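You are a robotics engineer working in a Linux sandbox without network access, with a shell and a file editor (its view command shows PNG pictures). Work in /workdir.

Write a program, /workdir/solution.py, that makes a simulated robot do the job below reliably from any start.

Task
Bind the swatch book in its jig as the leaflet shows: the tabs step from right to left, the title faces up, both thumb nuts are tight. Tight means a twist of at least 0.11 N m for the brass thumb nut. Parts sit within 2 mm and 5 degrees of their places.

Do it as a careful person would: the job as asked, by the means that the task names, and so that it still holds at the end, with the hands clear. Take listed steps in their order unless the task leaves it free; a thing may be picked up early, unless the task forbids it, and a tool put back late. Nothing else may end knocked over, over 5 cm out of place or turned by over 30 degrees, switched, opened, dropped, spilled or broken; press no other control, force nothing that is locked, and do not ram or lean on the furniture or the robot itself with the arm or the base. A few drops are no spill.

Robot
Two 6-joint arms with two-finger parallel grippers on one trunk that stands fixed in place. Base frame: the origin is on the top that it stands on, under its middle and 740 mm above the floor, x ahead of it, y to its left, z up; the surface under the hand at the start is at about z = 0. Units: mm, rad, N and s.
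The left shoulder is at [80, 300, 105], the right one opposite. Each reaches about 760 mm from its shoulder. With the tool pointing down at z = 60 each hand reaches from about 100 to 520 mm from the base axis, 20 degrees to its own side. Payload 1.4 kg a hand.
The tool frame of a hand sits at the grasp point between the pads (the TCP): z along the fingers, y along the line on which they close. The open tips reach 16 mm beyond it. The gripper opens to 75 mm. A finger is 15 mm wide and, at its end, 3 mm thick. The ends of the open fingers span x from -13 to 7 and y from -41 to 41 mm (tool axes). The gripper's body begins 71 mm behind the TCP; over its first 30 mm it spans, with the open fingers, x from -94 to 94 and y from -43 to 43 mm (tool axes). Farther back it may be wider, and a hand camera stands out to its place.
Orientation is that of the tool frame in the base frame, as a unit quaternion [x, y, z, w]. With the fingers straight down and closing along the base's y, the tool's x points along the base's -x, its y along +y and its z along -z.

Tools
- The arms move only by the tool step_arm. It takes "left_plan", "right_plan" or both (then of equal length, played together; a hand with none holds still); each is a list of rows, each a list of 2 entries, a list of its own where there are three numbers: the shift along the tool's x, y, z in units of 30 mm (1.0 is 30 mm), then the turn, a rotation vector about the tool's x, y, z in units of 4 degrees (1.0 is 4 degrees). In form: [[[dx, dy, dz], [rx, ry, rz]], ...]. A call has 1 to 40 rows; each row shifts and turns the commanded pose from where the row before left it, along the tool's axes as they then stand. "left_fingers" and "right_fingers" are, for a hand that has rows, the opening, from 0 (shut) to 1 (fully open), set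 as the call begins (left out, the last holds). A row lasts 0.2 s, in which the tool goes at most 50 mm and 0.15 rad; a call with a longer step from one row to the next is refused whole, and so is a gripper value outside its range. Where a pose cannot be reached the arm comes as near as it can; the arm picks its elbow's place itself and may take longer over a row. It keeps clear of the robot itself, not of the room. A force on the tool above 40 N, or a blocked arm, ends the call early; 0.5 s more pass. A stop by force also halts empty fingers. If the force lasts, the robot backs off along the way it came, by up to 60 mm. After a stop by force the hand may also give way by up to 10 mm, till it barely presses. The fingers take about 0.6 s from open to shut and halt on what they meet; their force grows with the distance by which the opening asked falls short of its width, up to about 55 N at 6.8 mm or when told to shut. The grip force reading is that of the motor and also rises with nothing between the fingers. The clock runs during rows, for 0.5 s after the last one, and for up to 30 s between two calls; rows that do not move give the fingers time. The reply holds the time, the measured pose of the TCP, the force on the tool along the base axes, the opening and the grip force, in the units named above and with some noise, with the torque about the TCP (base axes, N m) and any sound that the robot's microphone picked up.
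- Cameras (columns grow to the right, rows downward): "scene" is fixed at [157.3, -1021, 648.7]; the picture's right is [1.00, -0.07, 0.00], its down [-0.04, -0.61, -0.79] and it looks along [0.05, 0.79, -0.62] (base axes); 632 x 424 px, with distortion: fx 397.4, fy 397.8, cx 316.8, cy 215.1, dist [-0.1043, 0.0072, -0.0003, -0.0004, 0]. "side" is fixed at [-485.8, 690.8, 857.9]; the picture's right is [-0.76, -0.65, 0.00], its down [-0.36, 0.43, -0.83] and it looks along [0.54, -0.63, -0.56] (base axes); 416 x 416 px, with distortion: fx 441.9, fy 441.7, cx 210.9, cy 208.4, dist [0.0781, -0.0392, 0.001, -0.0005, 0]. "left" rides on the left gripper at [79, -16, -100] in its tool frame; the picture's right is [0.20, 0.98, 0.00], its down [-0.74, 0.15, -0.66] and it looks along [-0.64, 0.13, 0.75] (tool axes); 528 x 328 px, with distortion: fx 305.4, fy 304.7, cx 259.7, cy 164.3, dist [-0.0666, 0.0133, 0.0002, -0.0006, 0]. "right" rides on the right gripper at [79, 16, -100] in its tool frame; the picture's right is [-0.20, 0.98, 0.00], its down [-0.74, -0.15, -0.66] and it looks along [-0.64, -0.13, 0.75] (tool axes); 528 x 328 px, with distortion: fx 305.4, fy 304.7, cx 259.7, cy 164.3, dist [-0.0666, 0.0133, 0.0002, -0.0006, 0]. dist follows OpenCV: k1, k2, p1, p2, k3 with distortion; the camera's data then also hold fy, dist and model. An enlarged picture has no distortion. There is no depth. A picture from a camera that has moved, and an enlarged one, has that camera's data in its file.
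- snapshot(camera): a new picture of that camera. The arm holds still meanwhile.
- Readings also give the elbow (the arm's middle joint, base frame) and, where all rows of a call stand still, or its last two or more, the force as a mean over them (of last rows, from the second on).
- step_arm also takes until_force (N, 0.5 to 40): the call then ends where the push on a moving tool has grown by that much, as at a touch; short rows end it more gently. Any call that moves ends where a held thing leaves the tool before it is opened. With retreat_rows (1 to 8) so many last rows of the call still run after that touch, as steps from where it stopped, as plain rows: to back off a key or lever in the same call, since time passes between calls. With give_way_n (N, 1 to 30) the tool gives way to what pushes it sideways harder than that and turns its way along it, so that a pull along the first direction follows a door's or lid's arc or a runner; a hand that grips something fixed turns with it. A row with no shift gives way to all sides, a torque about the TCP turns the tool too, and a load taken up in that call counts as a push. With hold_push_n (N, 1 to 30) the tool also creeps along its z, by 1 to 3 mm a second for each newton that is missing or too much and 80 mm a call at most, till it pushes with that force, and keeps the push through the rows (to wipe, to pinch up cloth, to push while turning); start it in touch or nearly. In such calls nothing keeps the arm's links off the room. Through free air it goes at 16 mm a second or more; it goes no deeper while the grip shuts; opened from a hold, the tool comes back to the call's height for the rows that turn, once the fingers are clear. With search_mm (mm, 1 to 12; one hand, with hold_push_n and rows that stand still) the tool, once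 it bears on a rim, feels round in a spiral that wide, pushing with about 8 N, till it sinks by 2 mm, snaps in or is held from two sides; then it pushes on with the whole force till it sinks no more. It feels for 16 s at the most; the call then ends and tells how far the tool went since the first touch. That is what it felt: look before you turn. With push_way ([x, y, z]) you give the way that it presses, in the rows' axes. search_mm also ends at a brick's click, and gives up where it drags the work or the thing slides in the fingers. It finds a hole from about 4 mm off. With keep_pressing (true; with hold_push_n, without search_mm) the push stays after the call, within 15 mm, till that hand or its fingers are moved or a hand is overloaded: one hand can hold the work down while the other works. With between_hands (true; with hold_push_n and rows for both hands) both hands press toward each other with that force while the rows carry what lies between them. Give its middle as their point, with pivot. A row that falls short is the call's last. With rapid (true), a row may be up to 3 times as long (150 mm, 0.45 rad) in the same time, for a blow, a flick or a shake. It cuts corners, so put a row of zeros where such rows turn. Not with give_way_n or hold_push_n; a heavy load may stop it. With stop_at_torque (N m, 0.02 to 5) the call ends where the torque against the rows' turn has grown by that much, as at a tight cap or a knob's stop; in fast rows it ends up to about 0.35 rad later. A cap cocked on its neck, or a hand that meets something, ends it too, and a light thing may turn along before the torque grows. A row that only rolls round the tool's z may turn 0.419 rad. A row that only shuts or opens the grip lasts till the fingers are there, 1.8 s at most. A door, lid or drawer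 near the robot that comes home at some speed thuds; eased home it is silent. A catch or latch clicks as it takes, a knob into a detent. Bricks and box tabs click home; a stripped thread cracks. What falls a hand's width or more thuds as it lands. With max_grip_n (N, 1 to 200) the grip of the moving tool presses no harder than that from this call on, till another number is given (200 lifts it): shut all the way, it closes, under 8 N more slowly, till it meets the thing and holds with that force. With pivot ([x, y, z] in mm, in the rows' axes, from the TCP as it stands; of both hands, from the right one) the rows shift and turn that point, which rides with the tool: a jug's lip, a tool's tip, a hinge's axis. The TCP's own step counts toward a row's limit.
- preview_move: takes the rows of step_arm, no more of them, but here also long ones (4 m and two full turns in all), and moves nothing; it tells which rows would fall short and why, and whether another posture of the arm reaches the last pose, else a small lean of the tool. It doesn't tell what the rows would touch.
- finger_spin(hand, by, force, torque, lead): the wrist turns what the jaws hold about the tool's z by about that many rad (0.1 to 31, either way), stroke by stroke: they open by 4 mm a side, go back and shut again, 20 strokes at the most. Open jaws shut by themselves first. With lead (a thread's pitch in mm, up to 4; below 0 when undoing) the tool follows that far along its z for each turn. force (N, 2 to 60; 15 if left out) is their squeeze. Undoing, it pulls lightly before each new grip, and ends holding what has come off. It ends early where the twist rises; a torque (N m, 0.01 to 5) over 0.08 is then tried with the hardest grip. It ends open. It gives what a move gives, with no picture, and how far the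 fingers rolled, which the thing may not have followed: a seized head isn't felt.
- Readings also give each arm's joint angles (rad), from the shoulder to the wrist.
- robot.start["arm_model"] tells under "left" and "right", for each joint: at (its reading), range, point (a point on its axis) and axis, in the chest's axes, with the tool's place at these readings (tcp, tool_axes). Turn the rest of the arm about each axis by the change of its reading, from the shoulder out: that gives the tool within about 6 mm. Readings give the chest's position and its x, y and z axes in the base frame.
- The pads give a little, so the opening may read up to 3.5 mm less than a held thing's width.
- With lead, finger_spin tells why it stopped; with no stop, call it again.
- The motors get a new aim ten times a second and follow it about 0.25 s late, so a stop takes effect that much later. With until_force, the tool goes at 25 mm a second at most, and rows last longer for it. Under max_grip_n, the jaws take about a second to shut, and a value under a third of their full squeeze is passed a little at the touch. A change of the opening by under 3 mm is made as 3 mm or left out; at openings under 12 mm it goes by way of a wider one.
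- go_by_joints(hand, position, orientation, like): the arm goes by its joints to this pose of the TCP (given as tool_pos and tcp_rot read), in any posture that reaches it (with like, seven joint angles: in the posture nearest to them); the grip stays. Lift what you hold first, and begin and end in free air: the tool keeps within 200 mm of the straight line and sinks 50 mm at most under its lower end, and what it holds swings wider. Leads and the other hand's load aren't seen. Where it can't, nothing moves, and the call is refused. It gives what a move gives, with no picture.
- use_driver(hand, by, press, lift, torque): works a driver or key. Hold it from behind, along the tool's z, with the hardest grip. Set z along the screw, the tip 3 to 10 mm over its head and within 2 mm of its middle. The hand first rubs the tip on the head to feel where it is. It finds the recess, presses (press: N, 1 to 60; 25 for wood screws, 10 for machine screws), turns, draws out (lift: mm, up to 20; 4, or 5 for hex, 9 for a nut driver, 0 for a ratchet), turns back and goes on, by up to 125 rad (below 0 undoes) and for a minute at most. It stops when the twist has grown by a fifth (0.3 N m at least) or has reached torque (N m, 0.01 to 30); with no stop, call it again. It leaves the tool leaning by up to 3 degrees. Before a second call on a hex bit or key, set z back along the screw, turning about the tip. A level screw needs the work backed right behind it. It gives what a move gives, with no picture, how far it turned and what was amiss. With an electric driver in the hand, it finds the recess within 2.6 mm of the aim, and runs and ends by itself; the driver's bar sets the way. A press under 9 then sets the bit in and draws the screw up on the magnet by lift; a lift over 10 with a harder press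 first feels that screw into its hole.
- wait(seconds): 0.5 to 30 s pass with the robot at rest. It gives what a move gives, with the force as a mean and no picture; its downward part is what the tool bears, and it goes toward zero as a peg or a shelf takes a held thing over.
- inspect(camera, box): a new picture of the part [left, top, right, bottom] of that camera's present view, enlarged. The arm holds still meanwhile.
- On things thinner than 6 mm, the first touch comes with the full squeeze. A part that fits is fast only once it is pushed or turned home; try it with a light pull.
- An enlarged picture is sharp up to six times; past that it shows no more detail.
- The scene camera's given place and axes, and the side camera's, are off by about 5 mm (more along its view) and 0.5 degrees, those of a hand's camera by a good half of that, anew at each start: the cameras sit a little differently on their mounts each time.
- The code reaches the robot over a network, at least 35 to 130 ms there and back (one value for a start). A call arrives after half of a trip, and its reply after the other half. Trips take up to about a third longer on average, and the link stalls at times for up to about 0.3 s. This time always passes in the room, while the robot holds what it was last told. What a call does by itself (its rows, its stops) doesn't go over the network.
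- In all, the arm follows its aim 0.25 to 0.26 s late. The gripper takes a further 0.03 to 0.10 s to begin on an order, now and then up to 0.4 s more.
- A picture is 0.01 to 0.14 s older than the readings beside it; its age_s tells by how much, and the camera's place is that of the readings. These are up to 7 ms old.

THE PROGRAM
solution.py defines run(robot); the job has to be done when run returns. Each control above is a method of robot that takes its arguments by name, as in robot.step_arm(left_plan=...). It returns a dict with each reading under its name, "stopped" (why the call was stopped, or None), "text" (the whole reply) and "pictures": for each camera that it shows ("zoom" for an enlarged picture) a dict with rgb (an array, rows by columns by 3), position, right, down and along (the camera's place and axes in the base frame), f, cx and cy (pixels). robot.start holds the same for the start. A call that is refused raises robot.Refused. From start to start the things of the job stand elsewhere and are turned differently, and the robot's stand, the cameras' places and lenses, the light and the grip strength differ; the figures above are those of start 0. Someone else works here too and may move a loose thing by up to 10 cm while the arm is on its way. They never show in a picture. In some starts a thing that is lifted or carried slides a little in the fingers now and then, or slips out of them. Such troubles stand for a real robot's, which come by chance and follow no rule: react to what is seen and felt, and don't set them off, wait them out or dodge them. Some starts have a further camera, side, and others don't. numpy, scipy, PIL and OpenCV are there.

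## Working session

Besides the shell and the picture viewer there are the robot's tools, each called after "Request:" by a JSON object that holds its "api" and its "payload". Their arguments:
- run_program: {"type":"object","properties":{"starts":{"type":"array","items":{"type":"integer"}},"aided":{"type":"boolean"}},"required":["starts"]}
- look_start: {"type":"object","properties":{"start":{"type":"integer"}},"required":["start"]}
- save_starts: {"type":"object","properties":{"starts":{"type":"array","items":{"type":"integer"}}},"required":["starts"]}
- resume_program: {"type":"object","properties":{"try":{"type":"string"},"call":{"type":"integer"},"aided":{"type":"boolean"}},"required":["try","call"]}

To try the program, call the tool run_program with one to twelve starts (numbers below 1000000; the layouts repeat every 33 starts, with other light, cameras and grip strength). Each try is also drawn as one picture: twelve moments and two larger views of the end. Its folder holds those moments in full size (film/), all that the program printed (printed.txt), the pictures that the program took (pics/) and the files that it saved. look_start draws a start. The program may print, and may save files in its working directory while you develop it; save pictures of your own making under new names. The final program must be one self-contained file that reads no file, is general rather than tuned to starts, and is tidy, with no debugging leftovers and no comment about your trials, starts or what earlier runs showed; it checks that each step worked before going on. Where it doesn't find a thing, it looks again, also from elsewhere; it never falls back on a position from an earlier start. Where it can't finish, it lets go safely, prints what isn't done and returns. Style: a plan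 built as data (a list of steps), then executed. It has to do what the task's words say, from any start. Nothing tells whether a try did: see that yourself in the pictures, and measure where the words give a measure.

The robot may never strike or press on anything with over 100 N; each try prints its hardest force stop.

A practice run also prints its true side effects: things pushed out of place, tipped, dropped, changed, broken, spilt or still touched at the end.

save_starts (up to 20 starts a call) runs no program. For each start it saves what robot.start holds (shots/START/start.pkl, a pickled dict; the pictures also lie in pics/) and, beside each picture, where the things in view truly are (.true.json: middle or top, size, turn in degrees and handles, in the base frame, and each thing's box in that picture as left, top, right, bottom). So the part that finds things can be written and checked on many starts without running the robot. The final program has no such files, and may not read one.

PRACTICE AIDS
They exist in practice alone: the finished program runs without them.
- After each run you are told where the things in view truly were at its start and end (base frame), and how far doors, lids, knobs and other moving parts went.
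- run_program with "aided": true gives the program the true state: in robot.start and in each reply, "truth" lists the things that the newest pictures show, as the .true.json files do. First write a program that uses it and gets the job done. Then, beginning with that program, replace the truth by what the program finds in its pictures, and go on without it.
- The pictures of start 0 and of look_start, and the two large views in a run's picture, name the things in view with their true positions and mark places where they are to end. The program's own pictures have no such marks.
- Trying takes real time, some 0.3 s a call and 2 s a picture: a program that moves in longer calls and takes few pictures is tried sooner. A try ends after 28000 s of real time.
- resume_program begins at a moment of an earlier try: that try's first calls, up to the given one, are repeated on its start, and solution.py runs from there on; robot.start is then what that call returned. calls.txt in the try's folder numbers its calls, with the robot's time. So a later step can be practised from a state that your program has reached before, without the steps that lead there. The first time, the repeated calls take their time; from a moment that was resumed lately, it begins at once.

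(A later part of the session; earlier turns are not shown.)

```bash
cd /workdir && cat src/p4.py src/p5.py
```

```text
# ---------------------------------------------------------------- the things and the map

class Thing:
    """A part or a fixture. Its place is None till it has been found."""

    def __init__(self, name, kind, size, outline=None, tab=None):
        self.name, self.kind, self.size, self.outline, self.tab = name, kind, np.array(size, float), outline, tab
        self.place = self.missed_at = None
        self.loose = kind != 'fixture'
        self.round = kind in ('washer', 'nut')
        self.support = SLAT_TOP if kind in ('board', 'washer') else 0.0

    def lose(self, place):
        self.place, self.missed_at, self.loose = None, place, True

    def covers(self, points, margin=0):
        """Which points of the room lie over it, or within a margin of it."""
        return (np.abs(carry(inv(self.place), points)[..., :2]) < self.size[:2] / 2 + margin).all(-1)

    @property
    def corners(self):
        return carry(self.place, box_corners(-self.size / 2, self.size / 2))[:, :2].astype(np.float32)

    def solids(self):
        """Convex pieces that cover it."""
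        if self.kind != 'board':
            return [np.vstack([arc((0, 0, z), self.size[0] / 2, 16)[:, :3] for z in (0, self.size[2])])]
        body = box_corners(BOARD * (-0.5, -0.5, 0), BOARD * (0.5, 0.5, 1))
        return [body] if self.tab is None else [body, box_corners(*tab_box(self.tab))]


class Map:
    """A Kalman filter over the arms' errors and the places of all things."""

    def __init__(self, arms, things):
        self.slots, end = {}, 0
        for member, size in [(arm, 9) for arm in arms] + [(thing, 6) for thing in things]:
            self.slots[member], end = slice(end, end + size), end + size
        self.spread = np.zeros((end, end))
        self.last_seen_from = {arm: arm.q for arm in arms}
        for arm in arms:
            self.loosen(arm, [0.03] * 6 + [8, 8, 4])

    def loosen(self, member, sigmas):
        self.spread[self.slots[member], self.slots[member]] += variances(*sigmas)

    def put(self, thing, place, sigmas):
        """Take a thing to be at a new place, give or take so much along and about its axes."""
        thing.place = place
        self.spread[self.slots[thing]] = self.spread[:, self.slots[thing]] = 0
        self.loosen(thing, sigmas)

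    def tie(self, thing, other, sigmas):
        """Take a thing to share the frame of another, give or take so much."""
        self.put(thing, other.place, sigmas)
        copy = np.eye(len(self.spread))
        copy[self.slots[thing], self.slots[other]] = np.eye(6)
        self.spread = copy @ self.spread @ copy.T

    def effect(self, view, place, thing=None):
        effect = np.zeros((6, len(self.spread)))
        effect[:, self.slots[view.arm]] = view.arm.sensitivity(view.q, place)
        if thing:
            effect[:, self.slots[thing]] = np.eye(6)
        return effect

    def doubt(self, view, place, thing=None):
        """The covariance of a pose as that view's camera sees it."""
        moved = min(1.0, np.abs(view.q - self.last_seen_from[view.arm]).max())
        self.last_seen_from[view.arm] = view.q
        self.loosen(view.arm, np.sqrt(moved) * np.repeat([0.004, 0.7], (6, 3)))
        effect = self.effect(view, place, thing)
        play = effect[:, self.slots[view.arm]] * np.repeat([0.0007, 0.1], (6, 3))
        return effect @ self.spread @ effect.T + play @ play.T

    def measure(self, view, thing, reaches, starts):
        """The best fit of a thing in a view, from several starts around its expected pose."""
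        expected, doubt = inv(view.camera) @ thing.place, self.doubt(view, thing.place, thing)
        return max((fit_outline(view, expected, thing.outline, reaches, doubt, expected @ start) for start in starts), key=merit)

    def correct(self, effect, doubt, change, spread=0.0):
        gain = self.spread @ effect.T @ np.linalg.inv(doubt)
        self.spread -= gain @ (doubt - spread) @ gain.T
        self.spread = (self.spread + self.spread.T) / 2
        change = gain @ change
        for member, slot in self.slots.items():
            if isinstance(member, Arm):
                member.errors = member.errors + change[slot]
            elif member.place is not None:
                member.place = member.place @ nudge(change[slot])

    def learn(self, view, thing, fit):
        self.correct(self.effect(view, thing.place, thing), fit.prior, fit.change, fit.spread)
        if thing.loose:
            self.level(thing)

    def level(self, thing):
        """Take a thing to lie flat on the slats or on the table, if it seems to; its usual support is the likelier."""
        effect = np.eye(len(self.spread))[self.slots[thing]][2:5]
        doubt = effect @ self.spread @ effect.T + variances(0.2, 0.002, 0.002)
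        misses = [offset(inv(thing.place) @ levelled(thing.place, z))[2:5] for z in (thing.support, SLAT_TOP - thing.support)]
        odds = [miss @ np.linalg.solve(doubt + variances(1.0, 0.02, 0.02), miss) for miss in misses] + np.array([0, 10])
        if odds.min() < 22:
            self.correct(effect, doubt, misses[odds.argmin()])


def surprise(fit):
    return fit.change @ np.linalg.solve(fit.prior, fit.change)


def merit(fit):
    return fit.count - 0.1 * min(surprise(fit), 100)


# ---------------------------------------------------------------- finding things

TABLE = np.stack(np.meshgrid(np.arange(-40, 760, 2.0), np.arange(-860, 660, 2.0), [0.0], indexing='ij'), -1)[:, :, 0]
ANYWHERE = (40, 40, 8, 0.08, 0.08, 0.2)


def plain_patches(view, tolerance):
    """The borders, as points of the room, and the masks of the patches of even colour in a view."""
    smooth = cv2.GaussianBlur(np.log(view.image + 25), (0, 0), 1.0)
    slope = np.sqrt((cv2.Sobel(smooth, -1, 1, 0) ** 2 + cv2.Sobel(smooth, -1, 0, 1) ** 2).mean(2)) / 8
    even = (slope < tolerance + 1.5 * np.median(slope)) & (view.hidden == 0)
    count, labels, stats, _ = cv2.connectedComponentsWithStats(even.astype(np.uint8), connectivity=4)
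    for label in 1 + np.flatnonzero(stats[1:, cv2.CC_STAT_AREA] > 300):
        mask = (labels == label).astype(np.uint8)
        border = max(cv2.findContours(mask, cv2.RETR_EXTERNAL, cv2.CHAIN_APPROX_SIMPLE)[0], key=len)
        yield view.ground(border, SLAT_TOP)[:, :2].astype(np.float32), mask


def oblong_guesses(view, width):
    """For each patch that may be the top of a board of that width, the poses that the board could have."""
    for tolerance in (0.01, 0.035):
        for border, _ in plain_patches(view, tolerance):
            centre, (long, short), angle = cv2.minAreaRect(border)
            if long < short:
                long, short, angle = short, long, angle + 90
            if 95 < long < 175 and width - 24 < short < width + 22:
                spare = BOARD[0] - long - 6
                yield [shift(*centre, 0, angle * DEG + flip) @ shift(along, short / 2 + 3 - width / 2)
                       for flip in (0, np.pi) for along in ((0,) if spare < 8 else (-spare / 2, spare / 2))]


def recognise(view, place, boards):
    """Which board has that pose in the camera's frame: the one whose tab, or title, shows there."""
    def tone(xs, ys):
        pixels = view.project(carry(place, [(x, y, BOARD[2]) for x in xs for y in ys]))
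        shown = view.shows(pixels)
        return np.median(np.log(view.sample(pixels[shown])[0] + 25), 0) if shown.mean() > 0.5 else np.full(3, np.nan)

    body = tone((-65, -55, -25, -10, 10, 25, 55, 65), [9])
    if np.linalg.norm(tone(range(-50, 51, 10), (-19, -12, -6)) - body) > 0.5:
        return next(board for board in boards if board.tab is None)
    matches = [board for board in boards if board.tab is not None
               and np.linalg.norm(tone(board.tab + np.array((-3.5, 0, 3.5)), (-25, -28, -30)) - body) < 0.2]
    return matches[0] if len(matches) == 1 else None


def round_guesses(view, kind):
    """Places for a washer, which is bluer than all around it, or for a nut, which is yellower."""
    z, sign, least = (SLAT_TOP, 1, 0.05) if kind == 'washer' else (0, -1, 0.18)
    pixels = view.pixels(TABLE + (0, 0, z + 5))
    colour = np.log(view.sample(pixels) + 25)
    hue = sign * cv2.GaussianBlur(colour[..., 2] - colour[..., 0], (0, 0), 0.8)
    hue[~view.shows(pixels)] = np.nan
    ways = [np.array([np.cos(angle), np.sin(angle)]) for angle in np.arange(12) * np.pi / 6]
    steps = np.stack([np.roll(hue, np.round(3.3 * way).astype(int), (0, 1)) - np.roll(hue, np.round(8 * way).astype(int), (0, 1))
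                      for way in ways])
    score = cv2.GaussianBlur(np.sort(np.nan_to_num(steps), 0)[2], (0, 0), 0.7)
    peaks = np.argwhere((score > least) & (score == cv2.dilate(score, np.ones((11, 11)))))
    return [shift(*TABLE[i, j, :2], z) for i, j in peaks]


def bare_table(view):
    """Where a view shows the bare table."""
    mask = np.zeros_like(view.hidden)
    for border, patch in plain_patches(view, 0.025):
        if cv2.contourArea(border) > 25000:
            mask |= patch
    pixels = view.pixels(TABLE)
    return view.shows(pixels) & (view.sample(pixels, mask) > 0)

# ---------------------------------------------------------------- the survey

def surveying(bearing, hand):
    """A posture in which the camera looks straight down from high up, clear of the fingers to one side."""
    return np.array([bearing, -0.1, 1.62, 1.45, 1.57 + 0.7 * hand, -1.57 * hand])


LOOKOUTS = {'right': [surveying(bearing, 1) for bearing in (-1.0, -0.6, -0.2, 0.2, 0.6, 1.0, 1.4)]
            + [surveying(bearing, -1) for bearing in (0.5, 0.15)],
            'left': [surveying(bearing, 1) for bearing in (-0.2, 0.2, 0.6, 1.0, 1.4)]
            + [surveying(bearing, -1) for bearing in (0.5, 0.15)]}
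OTHER_LOOKOUTS = np.array([(0, 0, 0, 0, 0, 0), (-0.2, 0.15, -0.25, 0, 0, 0), (-0.1, -0.15, 0.1, 0, 0, 0)])
TUCKED = np.array([0.0, 1.55, 1.45, 1.57, 0.0])
PARKED = np.array([-0.8, 0.0, 1.65, 1.45, 1.57, 0.0])
REACH = 700


def around(step, count=1):
    grid = step * np.arange(-count, count + 1)
    return [shift(x, y) for x in grid for y in grid]


class Workplace:
    """The arms, the things, and what is known of their places."""

    def __init__(self, robot, parts):
        self.robot, self.parts = robot, parts
        self.arms = [Arm(robot, side) for side in ('right', 'left')]
        self.jig = Thing('jig', 'fixture', (230, 90, 8), jig_outline)
        self.top = Thing('top of the stack', 'fixture', BOARD, back_cover_outline)
        self.posts = Thing('posts', 'fixture', BOARD, posts_outline)
        self.things = [self.jig] + parts
        self.map = Map(self.arms, self.things + [self.posts, self.top])
        self.rests = []
        self.bare = np.zeros(TABLE.shape[:2], bool)
        self.extent = [arm.chain.foot for arm in self.arms]
        self.surveys = 0

    def raise_arm(self, arm, posture, **options):
        """Take an arm up from the table to a posture."""
        path = [posture]
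        if arm.tool[2, 3] < 170:
            path = [arm.overhead(arm.tool, 110), np.r_[arm.q[0], TUCKED], posture]
        arm.go(path, **options)

    def park(self, arm):
        if not arm.parked:
            self.raise_arm(arm, PARKED)
            arm.parked = True

    def engage(self, arm):
        """Clear the way for one arm."""
        for other in self.arms:
            if other is not arm:
                self.park(other)

    def look_from(self, arm, posture):
        self.engage(arm)
        self.raise_arm(arm, posture, gap=0)

    def survey(self):
        """Look over the table from above, each time from other places, and put all loose things on the map."""
        change = OTHER_LOOKOUTS[self.surveys % len(OTHER_LOOKOUTS)]
        self.surveys += 1
        for part in self.parts:
            if part.loose:
                part.place = None
        views = []
        for arm in self.arms:
            for posture in LOOKOUTS[arm.side]:
                self.look_from(arm, posture + change)
                views.append(arm.look())
                self.sight_oblongs(views[-1])
        for view in views:
            if any(thing.place is None and not thing.round for thing in self.things):
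                self.sight_oblongs(view)
        self.bare = np.any([bare_table(view) for view in views], 0)
        pickle.dump([(v.arm.side, v.q, v.image.astype(np.uint8), v.hidden) for v in views], open('sv%d.pkl' % self.surveys, 'wb'))  # DEBUG
        for kind in ('nut', 'washer'):
            self.sight_rounds(views, [part for part in self.parts if part.kind == kind])
        dbg('SURVEY', [(t.name[:6], None if t.place is None else np.round(offset(t.place) * D6)[[0, 1, 2, 5]].astype(int).tolist()) for t in self.things])  # DEBUG
        if self.jig.place is not None and not self.rests:
            self.outline_rests()
        self.extent += [corner for thing in self.things + self.rests if thing.place is not None for corner in thing.corners]

    def outline_rests(self):
        """The slats hardly stand out from the table, so a rest is taken to be the oblong around the parts on it."""
        lying = [part for part in self.parts if part.support and part.place is not None]
        for side in (-1, 1):
            group = [part.corners for part in lying if side * (inv(self.jig.place) @ part.place)[0, 3] > 0]
            if group:
                centre, size, angle = cv2.minAreaRect(np.vstack(group))
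                self.rests.append(Thing('rest', 'fixture', (size[0] + 30, size[1] + 30, SLAT_TOP)))
                self.rests[-1].place = shift(*centre, 0, angle * DEG)

    def search(self, part):
        """Look for a part from above, first where it went missing."""
        def distance(lookout):
            arm, posture = lookout
            return apart(arm.tool_at(posture) @ arm.mount, part.missed_at)

        lookouts = [(arm, posture + change) for arm in self.arms for posture in LOOKOUTS[arm.side] for change in OTHER_LOOKOUTS]
        for arm, posture in sorted(lookouts, key=distance)[:4]:
            self.look_from(arm, posture)
            if self.sight_part(arm.look(), part):
                return

    def sight_part(self, view, part):
        if part.round:
            self.sight_rounds([view], [other for other in self.parts if other.kind == part.kind])
        else:
            self.sight_oblongs(view)
        return part.place is not None

    def free_spots(self, part):
        """Poses on the bare table, amid the work, in which a part and the fingers have room; and a cost for each."""
        bare = self.bare.copy()
        for other in self.things + self.rests:
            if other.place is not None and other is not part:
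                bare &= ~other.covers(TABLE, 6)
        space = 2 * cv2.distanceTransform(np.pad(bare, 1).astype(np.uint8), cv2.DIST_L2, 5)[1:-1, 1:-1]
        hull = cv2.convexHull(np.array(self.extent, np.float32))
        spots = np.array([shift(x, y, 0, yaw) for x, y, _ in TABLE[::8, ::8][space[::8, ::8] > 44]
                          if cv2.pointPolygonTest(hull, (x, y), True) > 40
                          for yaw in ([0] if part.round else np.arange(0, 360, 15) * DEG)]).reshape(-1, 4, 4)
        room = np.full(len(spots), 70.0)
        for along in [0] if part.round else (-48, -24, 0, 24, 48):
            cells = np.round(((spots @ (along, 0, 0, 1))[:, :2] - TABLE[0, 0, :2]) / 2).astype(int)
            room = np.minimum(room, space[tuple(np.clip(cells, 0, np.array(bare.shape) - 1).T)])
        return spots[room > 44], (70 - room[room > 44]) / 8

    def guess(self, view, place, outline, reaches, start=None):
        """Fit an outline about a place where nothing is on the map yet."""
        return fit_outline(view, inv(view.camera) @ place, outline, reaches,
                           self.map.doubt(view, place) + variances(*ANYWHERE), start)

    def sight(self, view, thing, seen):
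        """Correct the map by a thing's pose in the camera's frame, or put the thing there."""
        place = view.camera @ seen
        if min(np.linalg.norm(place[:2, 3] - arm.chain.foot) for arm in self.arms) > REACH:
            return False
        fit = None if thing.place is None else self.map.measure(view, thing, (2, 1), [inv(thing.place) @ place])
        if fit is None or fit.share < 0.7 or surprise(fit) > 40:
            place = levelled(place, thing.support)
            check = self.guess(view, place, thing.outline, (2, 1), seen)
            if check.share < 0.75 or not (thing.loose or thing.place is None):
                return False
            self.map.put(thing, place, ANYWHERE if thing.loose else (40, 40, 0.1, 0.001, 0.001, 0.2))
            fit = self.map.measure(view, thing, (2, 1), [inv(place) @ view.camera @ check.place])
        self.map.learn(view, thing, fit)
        return True

    def sight_oblongs(self, view):
        """Find the jig and the loose boards that a view shows, and tell which."""
        boards = [part for part in self.parts if part.kind == 'board']
        seen = []
        for width, height, outline, least in ((56, 0, self.jig.outline, 150), (BOARD[1], SLAT_TOP, plain_outline, 80)):
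            for places in oblong_guesses(view, width):
                if any(thing.covers(places[0][:3, 3]) for thing in seen):
                    continue
                fit = max((self.guess(view, shift(z=height) @ place, outline, (8, 4, 2, 1)) for place in places),
                          key=lambda fit: fit.count)
                if fit.share > 0.78 and fit.count > least:
                    thing = recognise(view, fit.place, boards) if outline is plain_outline else self.jig
                    if thing and (thing.loose or thing is self.jig) and self.sight(view, thing, fit.place):
                        seen.append(thing)
        return seen

    def sight_rounds(self, views, parts):
        """Find those of the washers, or of the nuts, that have no place; an enlarged picture confirms each."""
        def is_known(view, place):
            point = view.pixels(place[:3, 3])
            return any(np.linalg.norm(view.pixels(part.place[:3, 3]) - point) < 16 * view.focal[0] / view.camera[2, 3]
                       for part in parts if part.place is not None)

        if all(part.place is not None for part in parts):
            return
        outline = parts[0].outline
        fits = [(view, self.guess(view, place, outline, (3, 1.5))) for view in views for place in round_guesses(view, parts[0].kind)]
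        for view, fit in sorted(fits, key=lambda pair: -pair[1].share * pair[1].count):
            wanted = next((part for part in parts if part.place is None), None)
            place = levelled(view.camera @ fit.place)
            if wanted and fit.share > 0.78 and not is_known(view, place):
                if np.abs(view.arm.q - view.q).max() > 0.01 or view.arm.parked:
                    self.look_from(view.arm, view.q)
                close = view.arm.zoom(place[:3, 3], 80)
                fit = max((self.guess(close, place @ start, outline, (3, 1.5, 1)) for start in around(4)), key=lambda fit: fit.count)
                dbg('round', wanted.name, place[:3, 3], fit.share, fit.count, (close.camera @ fit.place)[:3, 3])  # DEBUG
                centre = (close.camera @ fit.place)[:3, 3]
                on_book = self.jig.place is not None and self.jig.covers(centre)
                if fit.share > 0.75 and -25 < centre[2] < (75 if on_book else 30):
                    self.sight(close, wanted, fit.place)

    def track(self, view, thing, reach, least):
        """Look for a thing ever farther from where the map has it, up to so many mm; if it is there, correct the map."""
        fits = []
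        for step, count in ((1.5, 1), (2.5, 2), (4, 3), (6, 3)):
            fits.append(self.map.measure(view, thing, (step, max(step / 2, 1), 0.8), around(step, count)))
            if fits[-1].share > 0.9 and fits[-1].count > 15 or step * (count + 1) >= reach:
                break
        fit = max(fits, key=merit)
        good = fit.share > least and fit.count > 15
        dbg('  track', thing.name, fit.change * D6, '%.2f' % fit.share, fit.count, 's%.0f' % surprise(fit), 'sd', np.sqrt(np.diag(fit.prior))[:3], np.sqrt(np.diag(fit.spread))[:3], len(fits), good and surprise(fit) < 40)  # DEBUG
        pic(thing.name, view, [(fit.place, thing.outline, G_ if good else R_)], keep=not thing.loose and (inv(view.camera) @ thing.place, fit))  # DEBUG
        if good and surprise(fit) > 40:
            return thing.loose and fit.share > 0.85 and self.sight(view, thing, fit.place)
        if good:
            self.map.learn(view, thing, fit)
        return good
```

```bash
cd /workdir && cat src/p6.py src/p8.py src/dbg.py src/e23.py src/e25.py mk.sh
```

```text
# ---------------------------------------------------------------- choosing arm, grip and way

Hold = namedtuple('Hold', 'arm grip cost')
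Route = namedtuple('Route', 'arm grip spot')
Sweep = namedtuple('Sweep', 'grip first last')
FINGERS_DOWN = pose(np.diag([1.0, -1.0, -1.0]), (0, 0, FINGER_END))
HAND_CORNERS = np.array([(x, side * y, z) for x, y, z in ((3, 40, 10), (-8, 60, -55), (-72, 50, -50), (-65, 45, 16)) for side in (-1, 1)])
MAST = ((25, 0, 0), (-130, 0, 300), 54)
RELAY_COST = 10.0
TWISTS = np.linspace(-1.85, 1.85, 21)


def fingers(x=0.0, yaw=0.0, tilt=0.0, roll=0.0):
    """The tool's pose in a part's frame with the fingertips level with its underside."""
    lift = 6.5 * abs(np.sin(tilt)) - BOARD[1] / 2 * abs(np.sin(roll))
    return shift(x, 0, lift, yaw) @ pose(turn([roll, 0, 0]) @ turn([0, tilt, 0]), (0, 0, 0)) @ FINGERS_DOWN


def grips_of(part):
    """The ways to hold a part, each with a cost."""
    if part.round:
        sites = [(0, yaw, 0, 2 * abs(yaw)) for yaw in (0, -0.75, 0.75)]
    else:
        sites = [(x, yaw, roll, abs(x * np.cos(yaw) - 14) / 30 + (x / 45) ** 2 + 30 * abs(roll))
                 for x in (-60, -42, -25, -13, 13, 25, 42, 60) if part.tab is None or abs(x - part.tab) > 22
                 for yaw in (0, np.pi) for roll in ((0, -0.23, 0.23) if abs(x) in (25, 60) else (0,))]
    return [(fingers(x, yaw, tilt, roll), cost + 6 * abs(tilt) + 12 * tilt ** 2)
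            for x, yaw, roll, cost in sites for tilt in np.array([-16, -8, 0, 8, 16, 24, 33, 43]) * DEG]


def is_plain(grip):
    """Whether a grip is steady and central enough to bring a part on the posts with."""
    return abs(carry(grip, (0, 0, FINGER_END))[0]) < 34 and abs(grip[2, 1]) < 0.12 and abs(grip[2, 0]) < 0.48


def stance(arm, part, places):
    """A part's poses as an arm is to take them: a round part counts as facing the arm's foot."""
    if not part.round:
        return places
    places = np.array(places)
    x = unit(np.concatenate([arm.chain.foot - places[..., :2, 3], 0 * places[..., :1, 3]], -1))
    places[..., :3, :3] = np.stack([x, np.cross((0, 0, 1), x), x * 0 + (0, 0, 1)], -1)
    return places


def clearance(arm, tools):
    """About how far the hand is from the mast, from its arm's own base, from the other arm and from their foot plates."""
    x, y = arm.chain.foot
    bodies = [MAST, ((x, y, 0), (x, y, 112), 73), ((x, -y, 0), (x, -y, 400), 100)]
    bodies += [((x, side - 73, -30), (x, side + 73, -30), 62) for side in (y, -y)]
    corners = np.vstack([HAND_CORNERS, arm.given_mount[:3, 3] * (1.17, 1.3, 0.92)])
    points = corners @ np.swapaxes(tools[..., :3, :3], -1, -2) + tools[..., None, :3, 3]
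    least = np.inf
    for start, end, radius in bodies:
        way = np.subtract(end, start)
        along = np.clip((points - start) @ way / (way @ way), 0, 1)
        least = np.minimum(least, np.linalg.norm(points - start - along[..., None] * way, axis=-1).min(-1) - radius)
    return least


def effort(arm, tools):
    """How awkward poses of the tool, and those a little higher, are for an arm; infinite if it cannot take them."""
    room, clear = np.inf, clearance(arm, tools)
    for rise in (0, 25):
        q = arm.solve(shift(z=rise) @ tools)
        room = np.minimum(room, np.minimum(arm.chain.slack(q), np.nan_to_num(q[..., 2] - STRAIGHT_ELBOW)))
    cost = 0.4 / np.maximum(room, 0.06) + 12 * np.exp(-clear / 16)
    for place in arm.blocked:
        cost = cost + 12 * np.exp(-np.square((tools - place) / (0.5, 0.5, 0.3, 50)).sum((-1, -2)))
    return np.where((room > 0.06) & (clear > 0), cost, np.inf)


def can_twist(arm, nut, place, grip, twists):
    """By which of these angles the fingers can be turned about a nut, the way that tightens it."""
    tools = np.array([stance(arm, nut, place) @ shift(yaw=-twist) @ grip for twist in twists])
    return effort(arm, tools) < 9


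def plan_sweep(arm, nut, place):
    """The grip on a nut that allows the longest strokes, and the angles at which they begin and end."""
    sweeps = []
    for tilt in np.array([0, -8, 8, -16, 16]) * DEG:
        grip = shift(z=4.5) @ fingers(tilt=tilt)
        ends = np.flatnonzero(np.diff(np.r_[0, can_twist(arm, nut, place, grip, TWISTS), 0])).reshape(-1, 2)
        sweeps += [Sweep(grip, TWISTS[first], TWISTS[last - 1]) for first, last in ends if last - first > 4]
    if not sweeps:
        raise Trouble(f'there is no room to turn the {nut.name}')
    return max(sweeps, key=lambda sweep: sweep.last - sweep.first - 3 * abs(sweep.grip[2, 0]))


def delivery_cost(hold, part, goal):
    """What it costs to take a part down the posts to its goal."""
    if not is_plain(hold.grip):
        return np.inf
    places = np.array([goal, levelled(goal, POST_TOP), levelled(goal @ shift(y=0 if part.round else -24), POST_TOP)])
    return hold.cost + 25 * hold.grip[2, 0] ** 2 + effort(hold.arm, stance(hold.arm, part, places) @ hold.grip).max()


def plan_route(arms, part, goal, spots, spot_costs, present=None):
    """The arm and grip to pick a part with, and the spot to set it down at if that grip cannot take it to the goal.

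    present: the hold in which the part already is.
    """
    def costs(hold, places):
        return hold.cost + effort(hold.arm, stance(hold.arm, part, places) @ hold.grip)

    def handiest(holds, values):
        order = [k for k in np.argsort(values) if np.isfinite(values[k])]
        kinds = [(holds[k].arm, holds[k].grip[0, 0] > 0) for k in order]
        return [k for rank, k in enumerate(order) if kinds[:rank].count(kinds[rank]) < 4]

    holds = [Hold(arm, grip, cost) for arm in arms for grip, cost in grips_of(part)]
    level = np.array([abs(hold.grip[2, 1]) < 0.01 for hold in holds])
    if present:
        holds, level, first = holds + [present], np.r_[level, False], np.r_[np.full(len(holds), np.inf), 0]
    else:
        first = np.where(level | (part.place[2, 3] > 9), [costs(hold, part.place) for hold in holds], np.inf)
    direct = np.array([delivery_cost(hold, part, goal) for hold in holds])
    chosen = sorted({k for values in (first, direct, first + direct, [hold.cost for hold in holds]) for k in handiest(holds, values)})
    holds, level, first, direct = [holds[k] for k in chosen], level[chosen], first[chosen], direct[chosen]
    at_spots, remaining = np.array([costs(hold, spots) for hold in holds]), direct
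    for _ in range(2):
        onward = (at_spots + remaining[:, None])[level].min(0)
        by_spots = at_spots - [[hold.cost] for hold in holds] + spot_costs + RELAY_COST + onward
        remaining = np.minimum(direct, by_spots.min(1, initial=np.inf))
    best = (first + remaining).argmin()
    if np.isinf(first[best] + remaining[best]):
        raise Trouble(f'no arm can bring the {part.name} to the jig')
    return Route(*holds[best][:2], None if direct[best] <= remaining[best] else spots[by_spots[best].argmin()])


# ---------------------------------------------------------------- the plan

Step = namedtuple('Step', 'part action seat')
ATTEMPTS = 10
COLOURS = ['black', 'purple', 'blue', 'teal', 'green', 'yellow', 'orange', 'red', 'white']


def make_plan():
    """The leaflet's steps: each part, what is done with it, and its seat in the jig's frame."""
    tabs = [(4 - k) * TAB_PITCH for k in range(len(COLOURS))]
    boards = [Thing(f'{colour} board', 'board', BOARD, board_outline(tab), tab) for colour, tab in zip(COLOURS, tabs)]
    boards.append(Thing('front cover', 'board', BOARD, board_outline(None)))
    top = layer(len(boards))[2, 3]
    plan = [Step(board, Binder.thread, layer(k)) for k, board in enumerate(boards)]
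    for kind, size, outline, action, z in (('washer', WASHER, washer_outline, Binder.thread, top),
                                           ('nut', NUT, nut_outline, Binder.screw, top + WASHER[2])):
        plan += [Step(Thing(f'{which} {kind}', kind, size, outline), action, shift(*post[:2], z))
                 for which, post in zip(('first', 'second'), POSTS)]
    return plan


def carry_out(binder, step):
    """Do a step, with fresh attempts after trouble; tell if it is done."""
    for attempt in range(ATTEMPTS):
        try:
            if attempt:
                binder.recover()
            if attempt % 2 == 0 and binder.part:
                binder.put_back()
            checkpoint(binder, step.part.name)  # DEBUG
            step.action(binder, step.part, step.seat)
            return True
        except (Trouble, binder.robot.Refused) as trouble:
            print(f'{step.part.name}, attempt {attempt + 1}: {trouble}')
            dbg('TROUBLE', step.part.name, attempt, trouble)  # DEBUG
            binder.robot.snapshot(camera='scene'); checkpoint(binder, 'trouble')  # DEBUG
    return False


def withdraw(binder):
    """Empty the hand and take both arms clear of the work."""
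    actions = [binder.recover, lambda: binder.part and binder.put_back()] + [lambda arm=arm: binder.park(arm) for arm in binder.arms]
    for action in actions:
        try:
            action()
        except (Trouble, binder.robot.Refused) as trouble:
            print(f'While withdrawing: {trouble}')


def run(robot):
    robot = Counted(robot); pickle.dump(robot.start, open('start.pkl', 'wb'))  # DEBUG
    plan = make_plan()
    binder = Binder(robot, [step.part for step in plan])
    binder.calibrate()
    execute(binder, plan)


def execute(binder, plan):
    while plan and carry_out(binder, plan[0]):
        plan.pop(0)
    withdraw(binder)
    print('Not done: ' + ', '.join(step.part.name for step in plan) if plan else 'The book is bound.')

import pickle, time
np.set_printoptions(precision=2,suppress=True,linewidth=200)
D6=np.array([1,1,1,1/DEG,1/DEG,1/DEG])
G_,R_=(0,255,0),(0,0,255)
LOG=open('log.txt','w'); NPIC=[0]
def dbg(*a):
    print(NPIC[0],*[round(float(x),2) if isinstance(x,(float,np.floating)) else x for x in a],file=LOG); LOG.flush()
def pic(name,view,items,s=1.5,keep=None):
    if keep: pickle.dump(dict(png=cv2.imencode('.png',np.dstack([view.image.astype(np.uint8),view.hidden]))[1],focal=view.focal,centre=view.centre,lens=view.lens,expected=keep[0],fit=tuple(keep[1]),name=name),open('k%03d.pkl'%NPIC[0],'wb'))
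    im=cv2.resize(view.image[...,::-1].astype(np.uint8),None,fx=s,fy=s,interpolation=cv2.INTER_CUBIC)
    for place,outline,c in items:
        uv=view.project(carry(place,outline(inv(place)[:3,3])[:,:3]))
        for u in uv[view.shows(uv)]: cv2.circle(im,tuple(np.round(((u+.5)*s-.5)*16).astype(int)),14,c,-1,cv2.LINE_AA,4)
    cv2.imwrite('d%03d_%s.jpg'%(NPIC[0],name.replace(' ','')),im); NPIC[0]+=1
def gripstr(g):
    return 'x%.0f yaw%.0f tilt%.0f roll%.0f'%(carry(g,(0,0,16))[0],yaw_of(g)/DEG,-np.arcsin(g[2,0])/DEG,np.arcsin(g[2,1])/DEG)
class Counted:
    def __init__(s,robot,n=0): s._r=robot; s.n=n; s.start=robot.start; s.Refused=robot.Refused
    def __getattr__(s,k):
        f=getattr(s._r,k)
        def call(**a):
            s.n+=1; return f(**a)
        return call
AF='blocked errors sag friction way command mount parked q gap reply'.split()
def checkpoint(W,tag):
    st=dict(arms=[{k:getattr(a,k) for k in AF} for a in W.arms],things=[(t.place,t.loose,t.missed_at) for t in W.things],spread=W.map.spread,
            top=W.top.place,post=W.posts.place,rests=[(t.size,t.place) for t in W.rests],w={k:getattr(W,k) for k in 'bare extent surveys grip'.split()},arm=W.arms.index(W.arm) if W.arm else None,part=W.things.index(W.part) if W.part else None,n=W.robot.n,tag=tag)
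    for a in st['arms']: a['reply']={k:v for k,v in a['reply'].items() if k!='pictures'}
    pickle.dump(st,open('ck_%d.pkl'%W.robot.n,'wb')); dbg('CK',tag,'call',W.robot.n,'t',max(a.reply['time_s'] for a in W.arms))
def restore(robot,plan,folder,n):
    st=pickle.load(open('/workdir/runs/%s/ck_%d.pkl'%(folder,n),'rb'))
    robot=Counted(robot,n); robot.start=pickle.load(open('/workdir/runs/%s/start.pkl'%folder,'rb')); pickle.dump(robot.start,open('start.pkl','wb'))
    W=Binder(robot,[s.part for s in plan])
    for a,d in zip(W.arms,st['arms']): a.__dict__.update(d)
    for t,p in zip(W.things,st['things']): t.place,t.loose,t.missed_at=(*p,None)[:3]
    W.map.spread=st['spread']; W.__dict__.update(st['w']); W.map.last_seen_from={a:a.q for a in W.arms}
    W.arm=None if st['arm'] is None else W.arms[st['arm']]; W.part=None if st['part'] is None else W.things[st['part']]
    k=sum(not t.loose for t in W.parts[:10]); W.posts.place=st.get('post'); W.top.place=st.get('top')
    if k: W.top.outline=raised(W.parts[k-1].outline,layer(k-1))
    W.map.spread=np.pad(W.map.spread,(0,120-len(W.map.spread)))
    for size,place in st.get('rests',[]): W.rests.append(Thing('rest','fixture',size)); W.rests[-1].place=place
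    if not W.rests and W.jig.place is not None: W.outline_rests()
    return W
def run(robot):
    def when(c): return max(a['reply']['time_s'] for a in pickle.load(open('/workdir/runs/%s/ck_%s.pkl'%(c[0],c[1]),'rb'))['arms'])
    c=min((l.split() for l in open('/workdir/resume.txt')),key=lambda c:abs(when(c)-robot.start['time_s']))
    plan=make_plan(); W=restore(robot,plan,c[0],int(c[1]))
    k=sum(not t.loose for t in W.parts)
    execute(W,plan[k:k+int(c[2])])
def truth(W,tag):
    r=W.robot.snapshot(camera='scene')
    T=r['truth']; T=T if isinstance(T,list) else sum([v if isinstance(v,list) else v.get('things',[]) for v in T.values()],[])
    r=W.robot.snapshot(camera=W.arm.side)
    U=r['truth']; T=T+(U if isinstance(U,list) else sum([v if isinstance(v,list) else v.get('things',[]) for v in U.values()],[]))
    dbg('TRUTH',tag,sorted({(t['name'][:5],tuple(t['centre']),t['tilt'],tuple(t['foot_top_z'])) for t in T if ('nut' in t['name'] or 'back' in t['name']) and t['centre'][2]>20}))
def run(robot):
    cfg=open('/workdir/exp.txt').read().split()
    plan=make_plan(); W=restore(robot,plan,cfg[0],int(cfg[1]))
    nut,_,seat=plan[12]
    if not W.part:
        W.bring(nut,seat); W.approach(seat); checkpoint(W,'ready')
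    ang=float(cfg[2])*DEG
    for r in map(float,cfg[4:]):
        dx,dy=r*np.cos(ang),r*np.sin(ang)
        W.align(seat@shift(dx,dy)); W.lower(POST_TOP-7); dbg('OFFSET',dx,dy); W.has_entered(seat,1,1); truth(W,r)
        if cfg[3]=='search':
            rep=W.robot.step_arm(right_plan=STILL,hold_push_n=8,search_mm=5); W.arm.read(rep); W.arm.command=None
            dbg('SEARCH',[l for l in rep['text'].split('\n') if not l.startswith(('left_','right_','chest'))],rep['stopped'])
            W.has_entered(seat,1,1); truth(W,r); break
        if W.held[2,3]<49.9: break
        W.arm.rise(10,speed=6)
    W.let_go(); truth(W,'free')
    W.check_seated(nut, shift(z=THREAD_LENGTH) @ seat)
cd /workdir/src; cat p1.py p2.py p3.py p4.py p5.py p6.py p7.py p8.py dbg.py $1 > ../solution.py; python3 -m py_compile ../solution.py
```

```bash
cd /workdir && cat src/p7.py
```

```text
# ---------------------------------------------------------------- handling the parts

THREAD_LENGTH = 4.5
NUT_OPENING = 44
PRESS = np.array([0, 0, 1.5])
TWIST = 0.16
MOST_TURNING = 75


class Binder(Workplace):
    """Brings the parts to the jig. While a part is in the hand, grip is the tool's pose in the part's frame."""

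    def __init__(self, robot, parts):
        super().__init__(robot, parts)
        self.arm = self.part = self.grip = None

    def look_at(self, part, place):
        return self.arm.zoom(place[:3, 3], 62) if part.round else self.arm.look()

    def find(self, part, route):
        """Go over a part with open fingers and see where exactly it lies."""
        arm = self.arm = route.arm
        self.engage(arm)
        self.map.loosen(part, (2, 2, 3, 0.001, 0.001, 0.01))
        hover = max(45, POST_TOP + 35 - part.place[2, 3]) if self.jig.covers(part.place[:3, 3], 20) else 45
        arm.travel(shift(z=hover) @ stance(arm, part, part.place) @ route.grip, gap=part.size[1] + 18)
        view = arm.zoom(part.place[:3, 3], 90) if part.round else arm.look()
        if not self.track(view, part, 24, 0.75):
            part.lose(part.place)
            self.sight_part(arm.look(), part)
            raise Trouble(f'the {part.name} is not where it was')

    def pick(self, part, route):
        def over(height):
            return shift(z=height) @ stance(arm, part, part.place) @ route.grip

        arm = self.arm
        for _ in range(3):
            arm.settle(over(10))
            if not self.track(self.look_at(part, part.place), part, 16, 0.7):
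                raise Trouble(f'the {part.name} is not clear to see')
            if apart(arm.tool, over(10)) < 1.5:
                break
        on_table = part.place[2, 3] < 3
        depth = -3.5 if part.kind == 'nut' else 2.5 if on_table else 1.8 if part.kind == 'board' else -0.7
        arm.sink(over(-depth), give=3)
        dbg('  down', (inv(over(0)) @ arm.tool)[:3, 3], arm.reply[arm.side + '_ft_force'], part.place[:3, 3])  # DEBUG
        grip = route.grip @ shift(*(inv(over(0)) @ arm.tool)[:3, 3] * (1, 0, 1))
        arm.grip(0)
        dbg('  gap', arm.gap)  # DEBUG
        if abs(arm.gap - part.size[1] + 1.3) > 2.4:
            arm.grip(part.size[1] + 18)
            raise Trouble(f'the fingers missed the {part.name}')
        self.part, self.grip = part, grip
        arm.rise(25)

    @property
    def held(self):
        """The pose in the room of the part in the hand."""
        return self.arm.tool @ inv(self.grip)

    def check_hold(self):
        """See how the part sits in the fingers. Gives the view, with the part masked."""
        arm, part = self.arm, self.part
        if arm.gap < part.size[1] - 5:
            raise Trouble(f'the {part.name} has left the fingers')
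        view = self.look_at(part, self.held)
        expected, doubt = inv(self.grip @ arm.mount), variances(2, 0.5, 1.5, 0.02, 0.06, 0.02)
        fit = fit_outline(view, expected, part.outline, (1.5, 0.7, 0.5), doubt)
        if fit.share < 0.8:
            rolls = {0.0, round(self.grip[2, 1] * np.sign(self.grip[1, 1]), 1)}
            starts = [expected @ nudge([x, 0, z, roll, tilt, 0])
                      for x in (-6, -3, 0, 3, 6) for z in (-2, 0, 2) for roll in rolls for tilt in (-0.15, 0, 0.15)]
            fit = max((fit_outline(view, expected, part.outline, (3, 1.5, 0.7), 9 * doubt, start) for start in starts),
                      key=merit)
        dbg('  hold', fit.change * D6, '%.2f' % fit.share, fit.count, arm.gap)  # DEBUG
        if fit.share < 0.85 or np.abs(fit.change[:3]).max() > 2: pic('hold', view, [(fit.place, part.outline, G_)])  # DEBUG
        if fit.share < 0.65:
            raise Trouble(f'the {part.name} does not show in the fingers')
        self.grip = inv(arm.mount @ fit.place)
        return self.without_part(view)

    def without_part(self, view):
        view.hide([carry(inv(self.grip @ self.arm.mount), solid) for solid in self.part.solids()], 0.8)
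        return view

    def let_go(self):
        """Open the fingers and lift them off the part, which stays where it is."""
        arm, part = self.arm, self.part
        self.map.put(part, self.held, (3, 3, 3, 0.04, 0.04, 0.04))
        arm.grip(part.size[1] + 10)
        self.part = None
        arm.rise(30)

    def set_down(self, spot):
        arm, part = self.arm, self.part
        target = stance(arm, part, spot) @ self.grip
        arm.travel(shift(z=18) @ target)
        arm.sink(shift(z=-12) @ target)
        dbg('  set', (inv(target) @ arm.tool)[:3, 3], arm.reply[arm.side + '_ft_force'])  # DEBUG
        self.let_go()
        self.map.put(part, levelled(part.place, spot[2, 3]), (4, 4, 0.3, 0.003, 0.003, 0.04))

    def seat_pose(self, place, height):
        """The tool's pose that holds the part over a place, with its underside at that height."""
        return stance(self.arm, self.part, levelled(place, height)) @ self.grip

    def misalignment(self, seat):  # DEBUG
        holes = np.zeros((1, 3)) if self.part.round else HOLES  # DEBUG
        return (carry(self.held, holes) - carry(self.posts.place @ seat, holes))[:, :2]  # DEBUG
    def miss(self, seat):
        """How far, at the most, a hole of the part in the hand is from the axis of its post."""
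        holes = np.zeros((1, 3)) if self.part.round else HOLES
        return np.linalg.norm((carry(self.held, holes) - carry(self.posts.place @ seat, holes))[:, :2], axis=1).max()

    @property
    def depth(self):
        """How far the underside of the part in the hand is below the posts' ends."""
        return POST_TOP - self.held[2, 3]

    def see_top(self, reach):
        """See how the part sits in the fingers, and take the hand's bearings from the top of the stack."""
        view = self.check_hold()
        return self.track(self.without_part(self.arm.look()) if self.part.round else view, self.top, reach, 0.7)

    def see_post(self, post):
        return self.track(self.without_part(self.arm.zoom(carry(self.posts.place, post), 62)), self.posts, 3, 0.75)

    def lookout(self, book, seat, height, points, margin):
        """The handiest pose of the tool, that high over the posts, that shows points of the book so many mm clear of the hand."""
        arm = self.arm
        view = self.without_part(arm.masked(arm.first_picture))
        view.hidden[:20] = 255
        room = cv2.distanceTransform(np.pad(view.hidden == 0, 1).astype(np.uint8), cv2.DIST_L2, 5)[1:-1, 1:-1]
        steps = np.array([(x, y) for x in range(-48, 49, 8) for y in range(-100, 101, 4)])
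        tools = self.seat_pose(book @ seat, POST_TOP + height) + np.zeros((len(steps), 4, 4))
        tools[:, :2, 3] += steps @ book[:2, :2].T
        cameras = tools @ arm.mount
        seen = (carry(book, points) - cameras[:, None, :3, 3]) @ cameras[:, :3, :3]
        clear = view.sample(view.project(seen), room) * seen[..., 2] / view.focal[0]
        costs = effort(arm, tools) + np.linalg.norm(steps, axis=1) / 15 + 25 * np.maximum(0, 1 - clear / margin).mean(1)
        dbg('  lookout', steps[costs.argmin()], clear[costs.argmin()], costs.min())  # DEBUG
        if np.isinf(costs.min()):
            raise Trouble(f'the {arm.side} arm cannot hold the {self.part.name} over the posts')
        return tools[costs.argmin()]

    def approach(self, seat):
        """Bring the part to the book and find its posts from well above; with a board, once more from close beside them."""
        arm = self.arm
        posts = [post for post in POSTS if abs(post[0] - seat[0, 3]) < self.part.size[0] / 2]
        whole = [(x, y, z) for x, y, top in posts for z in (top, seat[2, 3])]
        arm.travel(self.lookout(self.jig.place, seat, 26, whole, 16), height=100)
        self.map.tie(self.top, self.jig, (1, 1, 0.1, 0.002, 0.002, 0.012))
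        if not self.see_top(16):
            self.map.loosen(arm, [0.008] * 6 + [3, 3, 3])
            if not self.see_top(24):
                raise Trouble('the book is not clear to see')
        self.map.tie(self.posts, self.top, (0.6, 0.6, 0.1, 0.001, 0.001, 0.012))
        if not self.part.round:
            arm.settle(self.lookout(self.posts.place, seat, 22, whole, 12))
            self.see_top(7)
        if not any([self.see_post(post) for post in posts]):
            raise Trouble('the posts are not clear to see')
        if not self.part.round:
            near = max(posts, key=lambda post: post[0] * self.grip[0, 0])
            target = self.lookout(self.posts.place, seat, 5, [near], 7)
            arm.settle(target, via=[arm.overhead(target, arm.tool[2, 3])])
            self.see_post(near)

    def align(self, seat):
        """Hold the part just over the posts, in line with them."""
        def is_in_line(allowed):
            return self.miss(seat) < allowed or self.part.round and self.depth > 1.2

        for allowed in np.geomspace(0.6, 1.6, 16):
            self.arm.settle(self.seat_pose(self.posts.place @ seat, POST_TOP + 3))
            dbg('  settle', self.misalignment(seat).ravel(), self.held[2, 3])  # DEBUG
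            if is_in_line(allowed + 0.2):
                self.see_over_posts()
                dbg('  seen', self.misalignment(seat).ravel(), self.held[2, 3])  # DEBUG
                if is_in_line(allowed):
                    return
        raise Trouble(f'the {self.part.name} does not come in line with the posts')

    def see_over_posts(self):
        """See where the part is while it is over its posts. A board hides the book then, so only its hold is seen."""
        if self.part.round:
            self.see_top(7)
        else:
            self.check_hold()

    def lower(self, height, give=4.0):
        """Lower the part straight till its underside is at that height; tell if it got there."""
        return self.arm.sink(shift(z=height - self.held[2, 3]) @ self.arm.tool, give)

    def locate(self, part):
        """Make sure that the jig and a part are on the map."""
        if part.place is None and part.missed_at is not None:
            self.search(part)
        if part.place is None or self.jig.place is None:
            self.survey()
        if part.place is None or self.jig.place is None:
            raise Trouble(f'the {part.name if part.place is None else "jig"} is not to be seen')

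    def is_on_posts(self, part, seat):
        miss = inv(self.jig.place @ seat) @ part.place
        return apart(miss, np.eye(4)) < 6 and miss[2, 3] < 8 and lean_of(miss) < 6 * DEG and (part.round or abs(yaw_of(miss)) < 5 * DEG)

    def bring(self, part, seat):
        """Get a part into a hand that can take it to its seat, by way of the table where that is needed.

        The hand stays empty if the part turns out to be on the posts already.
        """
        for _ in range(5):
            self.locate(part)
            present = self.part and Hold(self.arm, self.grip, 0.0)
            route = plan_route(self.arms, part, self.jig.place @ seat, *self.free_spots(part), present)
            dbg('route', part.name, offset(part.place) * D6, route.arm.side, gripstr(route.grip), None if route.spot is None else offset(route.spot)[[0, 1, 5]] * D6[[0, 1, 5]], 't', route.arm.reply['time_s'])  # DEBUG
            if not present:
                self.find(part, route)
                if self.is_on_posts(part, seat):
                    return
                self.pick(part, route)
            if route.spot is None:
                return
            self.check_hold()
            self.set_down(route.spot)
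        raise Trouble(f'the {part.name} cannot be brought to the jig')

    def has_entered(self, seat, lean):
        """Whether the posts are in the holes of the part in the hand. A nut that is close enough centres itself."""
        self.see_over_posts()
        dbg('  on posts', self.misalignment(seat).ravel(), self.held[2, 3], lean_of(self.held) / DEG, self.arm.reply[self.arm.side + '_ft_force'])  # DEBUG
        if self.part.kind == 'nut':
            return self.miss(seat) < (3 if self.depth > 1.2 else 1.3)
        return self.depth > 3 and lean_of(self.held) < lean

    def has_caught(self):
        """Whether the hand holds a nut that would take the book along if it were lifted; a short, light pull tells."""
        arm, before = self.arm, self.arm.q
        if not (self.part.kind == 'nut' and abs(self.depth) < 5 and self.jig.covers(self.held[:3, 3])):
            return False
        arm.rise(8 + self.depth, speed=4)
        self.map.loosen(arm, [0.006] * 6 + [2, 2, 3])
        self.see_top(7)
        dbg('  pulled', self.depth, arm.reply[arm.side + '_ft_force'])  # DEBUG
        caught = self.depth > -3
        if caught:
            arm.go([before], speed=4, free=False)
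        return caught

    def set_on_posts(self, seat):
        """Get the part in the hand over the posts' ends."""
        for count, bias in enumerate((0, 0, 1.3, -1.3)):
            self.approach(seat)
            self.align(seat @ shift(x=0 if self.part.round else bias))
            self.lower(POST_TOP - 7)
            if self.has_entered(seat, (3 + count) * DEG) or self.has_caught():
                return
            self.arm.rise(14, speed=6)
        raise Trouble(f'the {self.part.name} does not go on the posts')

    def check_seated(self, part, seat):
        """Make sure that a part which the fingers have left lies on its seat."""
        part.loose = False
        for reach in (7, 16):
            self.map.put(part, self.jig.place @ seat, (1.5, 1.5, 1, 0.01, 0.01, 0.015))
            if self.track(self.look_at(part, part.place), part, reach, 0.75 if part.round else 0.6):
                dbg('  seated', offset(inv(self.jig.place @ seat) @ part.place) * D6)  # DEBUG
                return
            self.arm.rise(20)
            self.map.loosen(self.arm, [0.004] * 6 + [2, 2, 2])
        part.lose(part.place)
        raise Trouble(f'the {part.name} does not show on the posts')

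    def thread(self, part, seat):
        """Bring a board or a washer down over the posts and leave it on the stack."""
        self.bring(part, seat)
        if self.part:
            self.set_on_posts(seat)
            tips = min(0, carry(self.grip, [(6, 0, FINGER_END), (-7, 0, FINGER_END)])[:, 2].min())
            height = seat[2, 3] - tips + 2
            self.lower(height, give=8)
            dbg('  rel', self.misalignment(seat).ravel(), self.held[2, 3] - height, self.arm.reply[self.arm.side + '_ft_force'])  # DEBUG
            if self.held[2, 3] > height + 7:
                raise Trouble(f'the {part.name} sticks on the posts')
            self.let_go()
        self.check_seated(part, seat)
        if part.kind == 'board':
            self.top.outline = raised(part.outline, seat)

    def orbit(self, nut, grip, start, end, step=0.11):
        """Joint readings that swing the fingers about a nut's axis.

        Each end is the nut's position and an angle, which grows as the nut is tightened.
        """
        rows = np.linspace(start, end, int(abs(end[3] - start[3]) / step) + 3)
        return self.arm.solve(np.array([stance(self.arm, nut, shift(*row[:3])) @ shift(yaw=-row[3]) @ grip for row in rows]))

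    def orbit_point(self, nut, grip):
        """The position and angle of the orbit that the fingers are on now."""
        centre = self.arm.tool @ inv(grip)
        return np.r_[centre[:3, 3], -yaw_of(inv(stance(self.arm, nut, centre)) @ centre)]

    def find_nut(self, nut):
        """The position of a nut on its post as the hand sees it now, which varies a little with the wrist's turn."""
        for step in (2.5, 5):
            view = self.arm.zoom(nut.place[:3, 3], 62)
            expected, doubt = inv(view.camera) @ nut.place, variances(3, 3, 0.5, 0.02, 0.02, 0.01)
            fit = max((fit_outline(view, expected, nut.outline, (step, 1.5, 0.8), doubt, expected @ start) for start in around(step)),
                      key=merit)
            dbg('  nut', fit.change * D6, '%.2f' % fit.share, fit.count); pic('nut', view, [(fit.place, nut.outline, G_)])  # DEBUG
            if fit.share > 0.7:
                nut.place = levelled(view.camera @ fit.place)
                return nut.place[:3, 3]
        raise Trouble(f'the {nut.name} does not show on its post')

    def start_thread(self, nut, seat):
        """Set a nut on the start of its post's thread."""
        self.bring(nut, seat)
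        if self.part:
            self.set_on_posts(seat)
            self.let_go()
        self.check_seated(nut, shift(z=THREAD_LENGTH) @ seat)

    def stroke(self, nut, sweep, near, far, gently):
        """Grip a nut and turn it till the stroke ends or the twist rises; tell if the twist rose."""
        arm = self.arm
        arm.grip(0)
        try:
            if abs(arm.gap - nut.size[1] + 1.3) > 2.4:
                raise Trouble(f'the fingers missed the {nut.name}')
            end = np.r_[near - PRESS, min(sweep.first + 0.9, sweep.last)] if gently else np.r_[far - PRESS, sweep.last]
            arm.go(self.orbit(nut, sweep.grip, np.r_[near, sweep.first], end, 0.04 if gently else 0.11)[1:], free=False, stop_at_torque=TWIST)
        except Stopped:
            if arm.gap < nut.size[1] - 5:
                raise
            return True
        finally:
            dbg('  stroke', gently, self.orbit_point(nut, sweep.grip) - np.r_[far, 0], None if arm.command is None else (arm.command - arm.q) * 100, arm.reply[arm.side + '_ft_force'], arm.reply[arm.side + '_wrist_torque'], arm.gap, arm.reply[arm.side + '_grasp_force'], 't', arm.reply['time_s'])  # DEBUG
            arm.grip(NUT_OPENING)
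        return False

    def tighten(self, nut, seat):
        """Run a nut down stroke by stroke, till it sits on its washer and resists a second, gentle try as well."""
        arm = self.arm
        self.engage(arm)
        sweep = grip, first, last = plan_sweep(arm, nut, self.jig.place @ seat)
        dbg('sweep', gripstr(grip), first, last)  # DEBUG
        twist = np.clip(self.orbit_point(nut, grip)[3], first, last)
        arm.travel(stance(arm, nut, levelled(shift(z=25) @ nut.place)) @ shift(yaw=-twist) @ grip, gap=NUT_OPENING)
        near = far = self.find_nut(nut)
        resisted = False
        for _ in range(int(MOST_TURNING / (last - first))):
            arm.synchronise()
            arm.go(self.orbit(nut, grip, self.orbit_point(nut, grip), np.r_[near, first])[1:], free=False)
            near = self.find_nut(nut)
            far = np.r_[far[:2], near[2]]
            for _ in range(3):
                arm.line_up(self.orbit(nut, grip, np.r_[near, first], np.r_[far, last]))
                dbg('  line', self.orbit_point(nut, grip)[:3] - near, (arm.command - arm.q) * 100, 'z', near[2], 'sag', arm.sag * 100, 'fr', arm.friction * 100)  # DEBUG
                if np.linalg.norm(self.orbit_point(nut, grip)[:3] - near) < 2:
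                    break
            before, resisted = resisted, self.stroke(nut, sweep, near, far, resisted)
            if before and resisted:
                break
            if not before and not resisted:
                far = self.find_nut(nut)
        height = self.find_nut(nut)[2]
        arm.rise(30)
        dbg('  nut height', height, resisted)  # DEBUG
        if not resisted or height > seat[2, 3] + 2.2:
            raise Trouble(f'the {nut.name} does not come tight on its washer')

    def screw(self, nut, seat):
        """Screw a nut on its post and tighten it."""
        if nut.loose:
            self.start_thread(nut, seat)
        else:
            self.check_seated(nut, shift(z=nut.place[2, 3] - seat[2, 3]) @ seat)
        self.tighten(nut, seat)

    def recover(self):
        """After trouble, take note of a part that has left the hand, lift the hand clear and swing it away from the mast."""
        arm, part = self.arm, self.part
        if part and arm.gap < part.size[1] - 5:
            part.lose(self.held)
            self.part = None
        if self.part and self.has_caught():
            self.let_go()
        if arm and not arm.parked:
            try:
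                arm.rise(max(0, POST_TOP + 45 - arm.tool[2, 3]), speed=8)
            finally:
                arm.go([arm.overhead(arm.tool, POST_TOP + 45) * (0.85, 1, 1, 1, 1, 1)], free=False)

    def put_back(self):
        """Lay the part in the hand on the handiest free spot of the table, or a board where it came from."""
        part = self.part
        spots, costs = self.free_spots(part)
        if not part.round and lean_of(part.place) < DEG and part.place[2, 3] < SLAT_TOP + 2:
            spots, costs = np.r_[spots, [part.place]], np.r_[costs, 3]
        costs = costs + effort(self.arm, stance(self.arm, part, spots) @ self.grip)
        if not np.isfinite(costs).any():
            raise Trouble(f'there is no room for the {part.name}')
        self.set_down(spots[costs.argmin()])

    def calibrate(self):
        """Find where each hand's camera truly sits; where the fingertips don't stand out, try again elsewhere."""
        for arm in self.arms:
            found = arm.find_mount(View(arm.first_picture, arm))
            for posture in LOOKOUTS[arm.side][1:]:
                if not found:
                    self.engage(arm)
                    self.raise_arm(arm, posture, gap=60)
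                    found = arm.find_mount(View(self.robot.snapshot(camera=arm.side)['pictures'][arm.side], arm))
            dbg('mount', found, offset(inv(arm.given_mount) @ arm.mount) * D6)  # DEBUG
```

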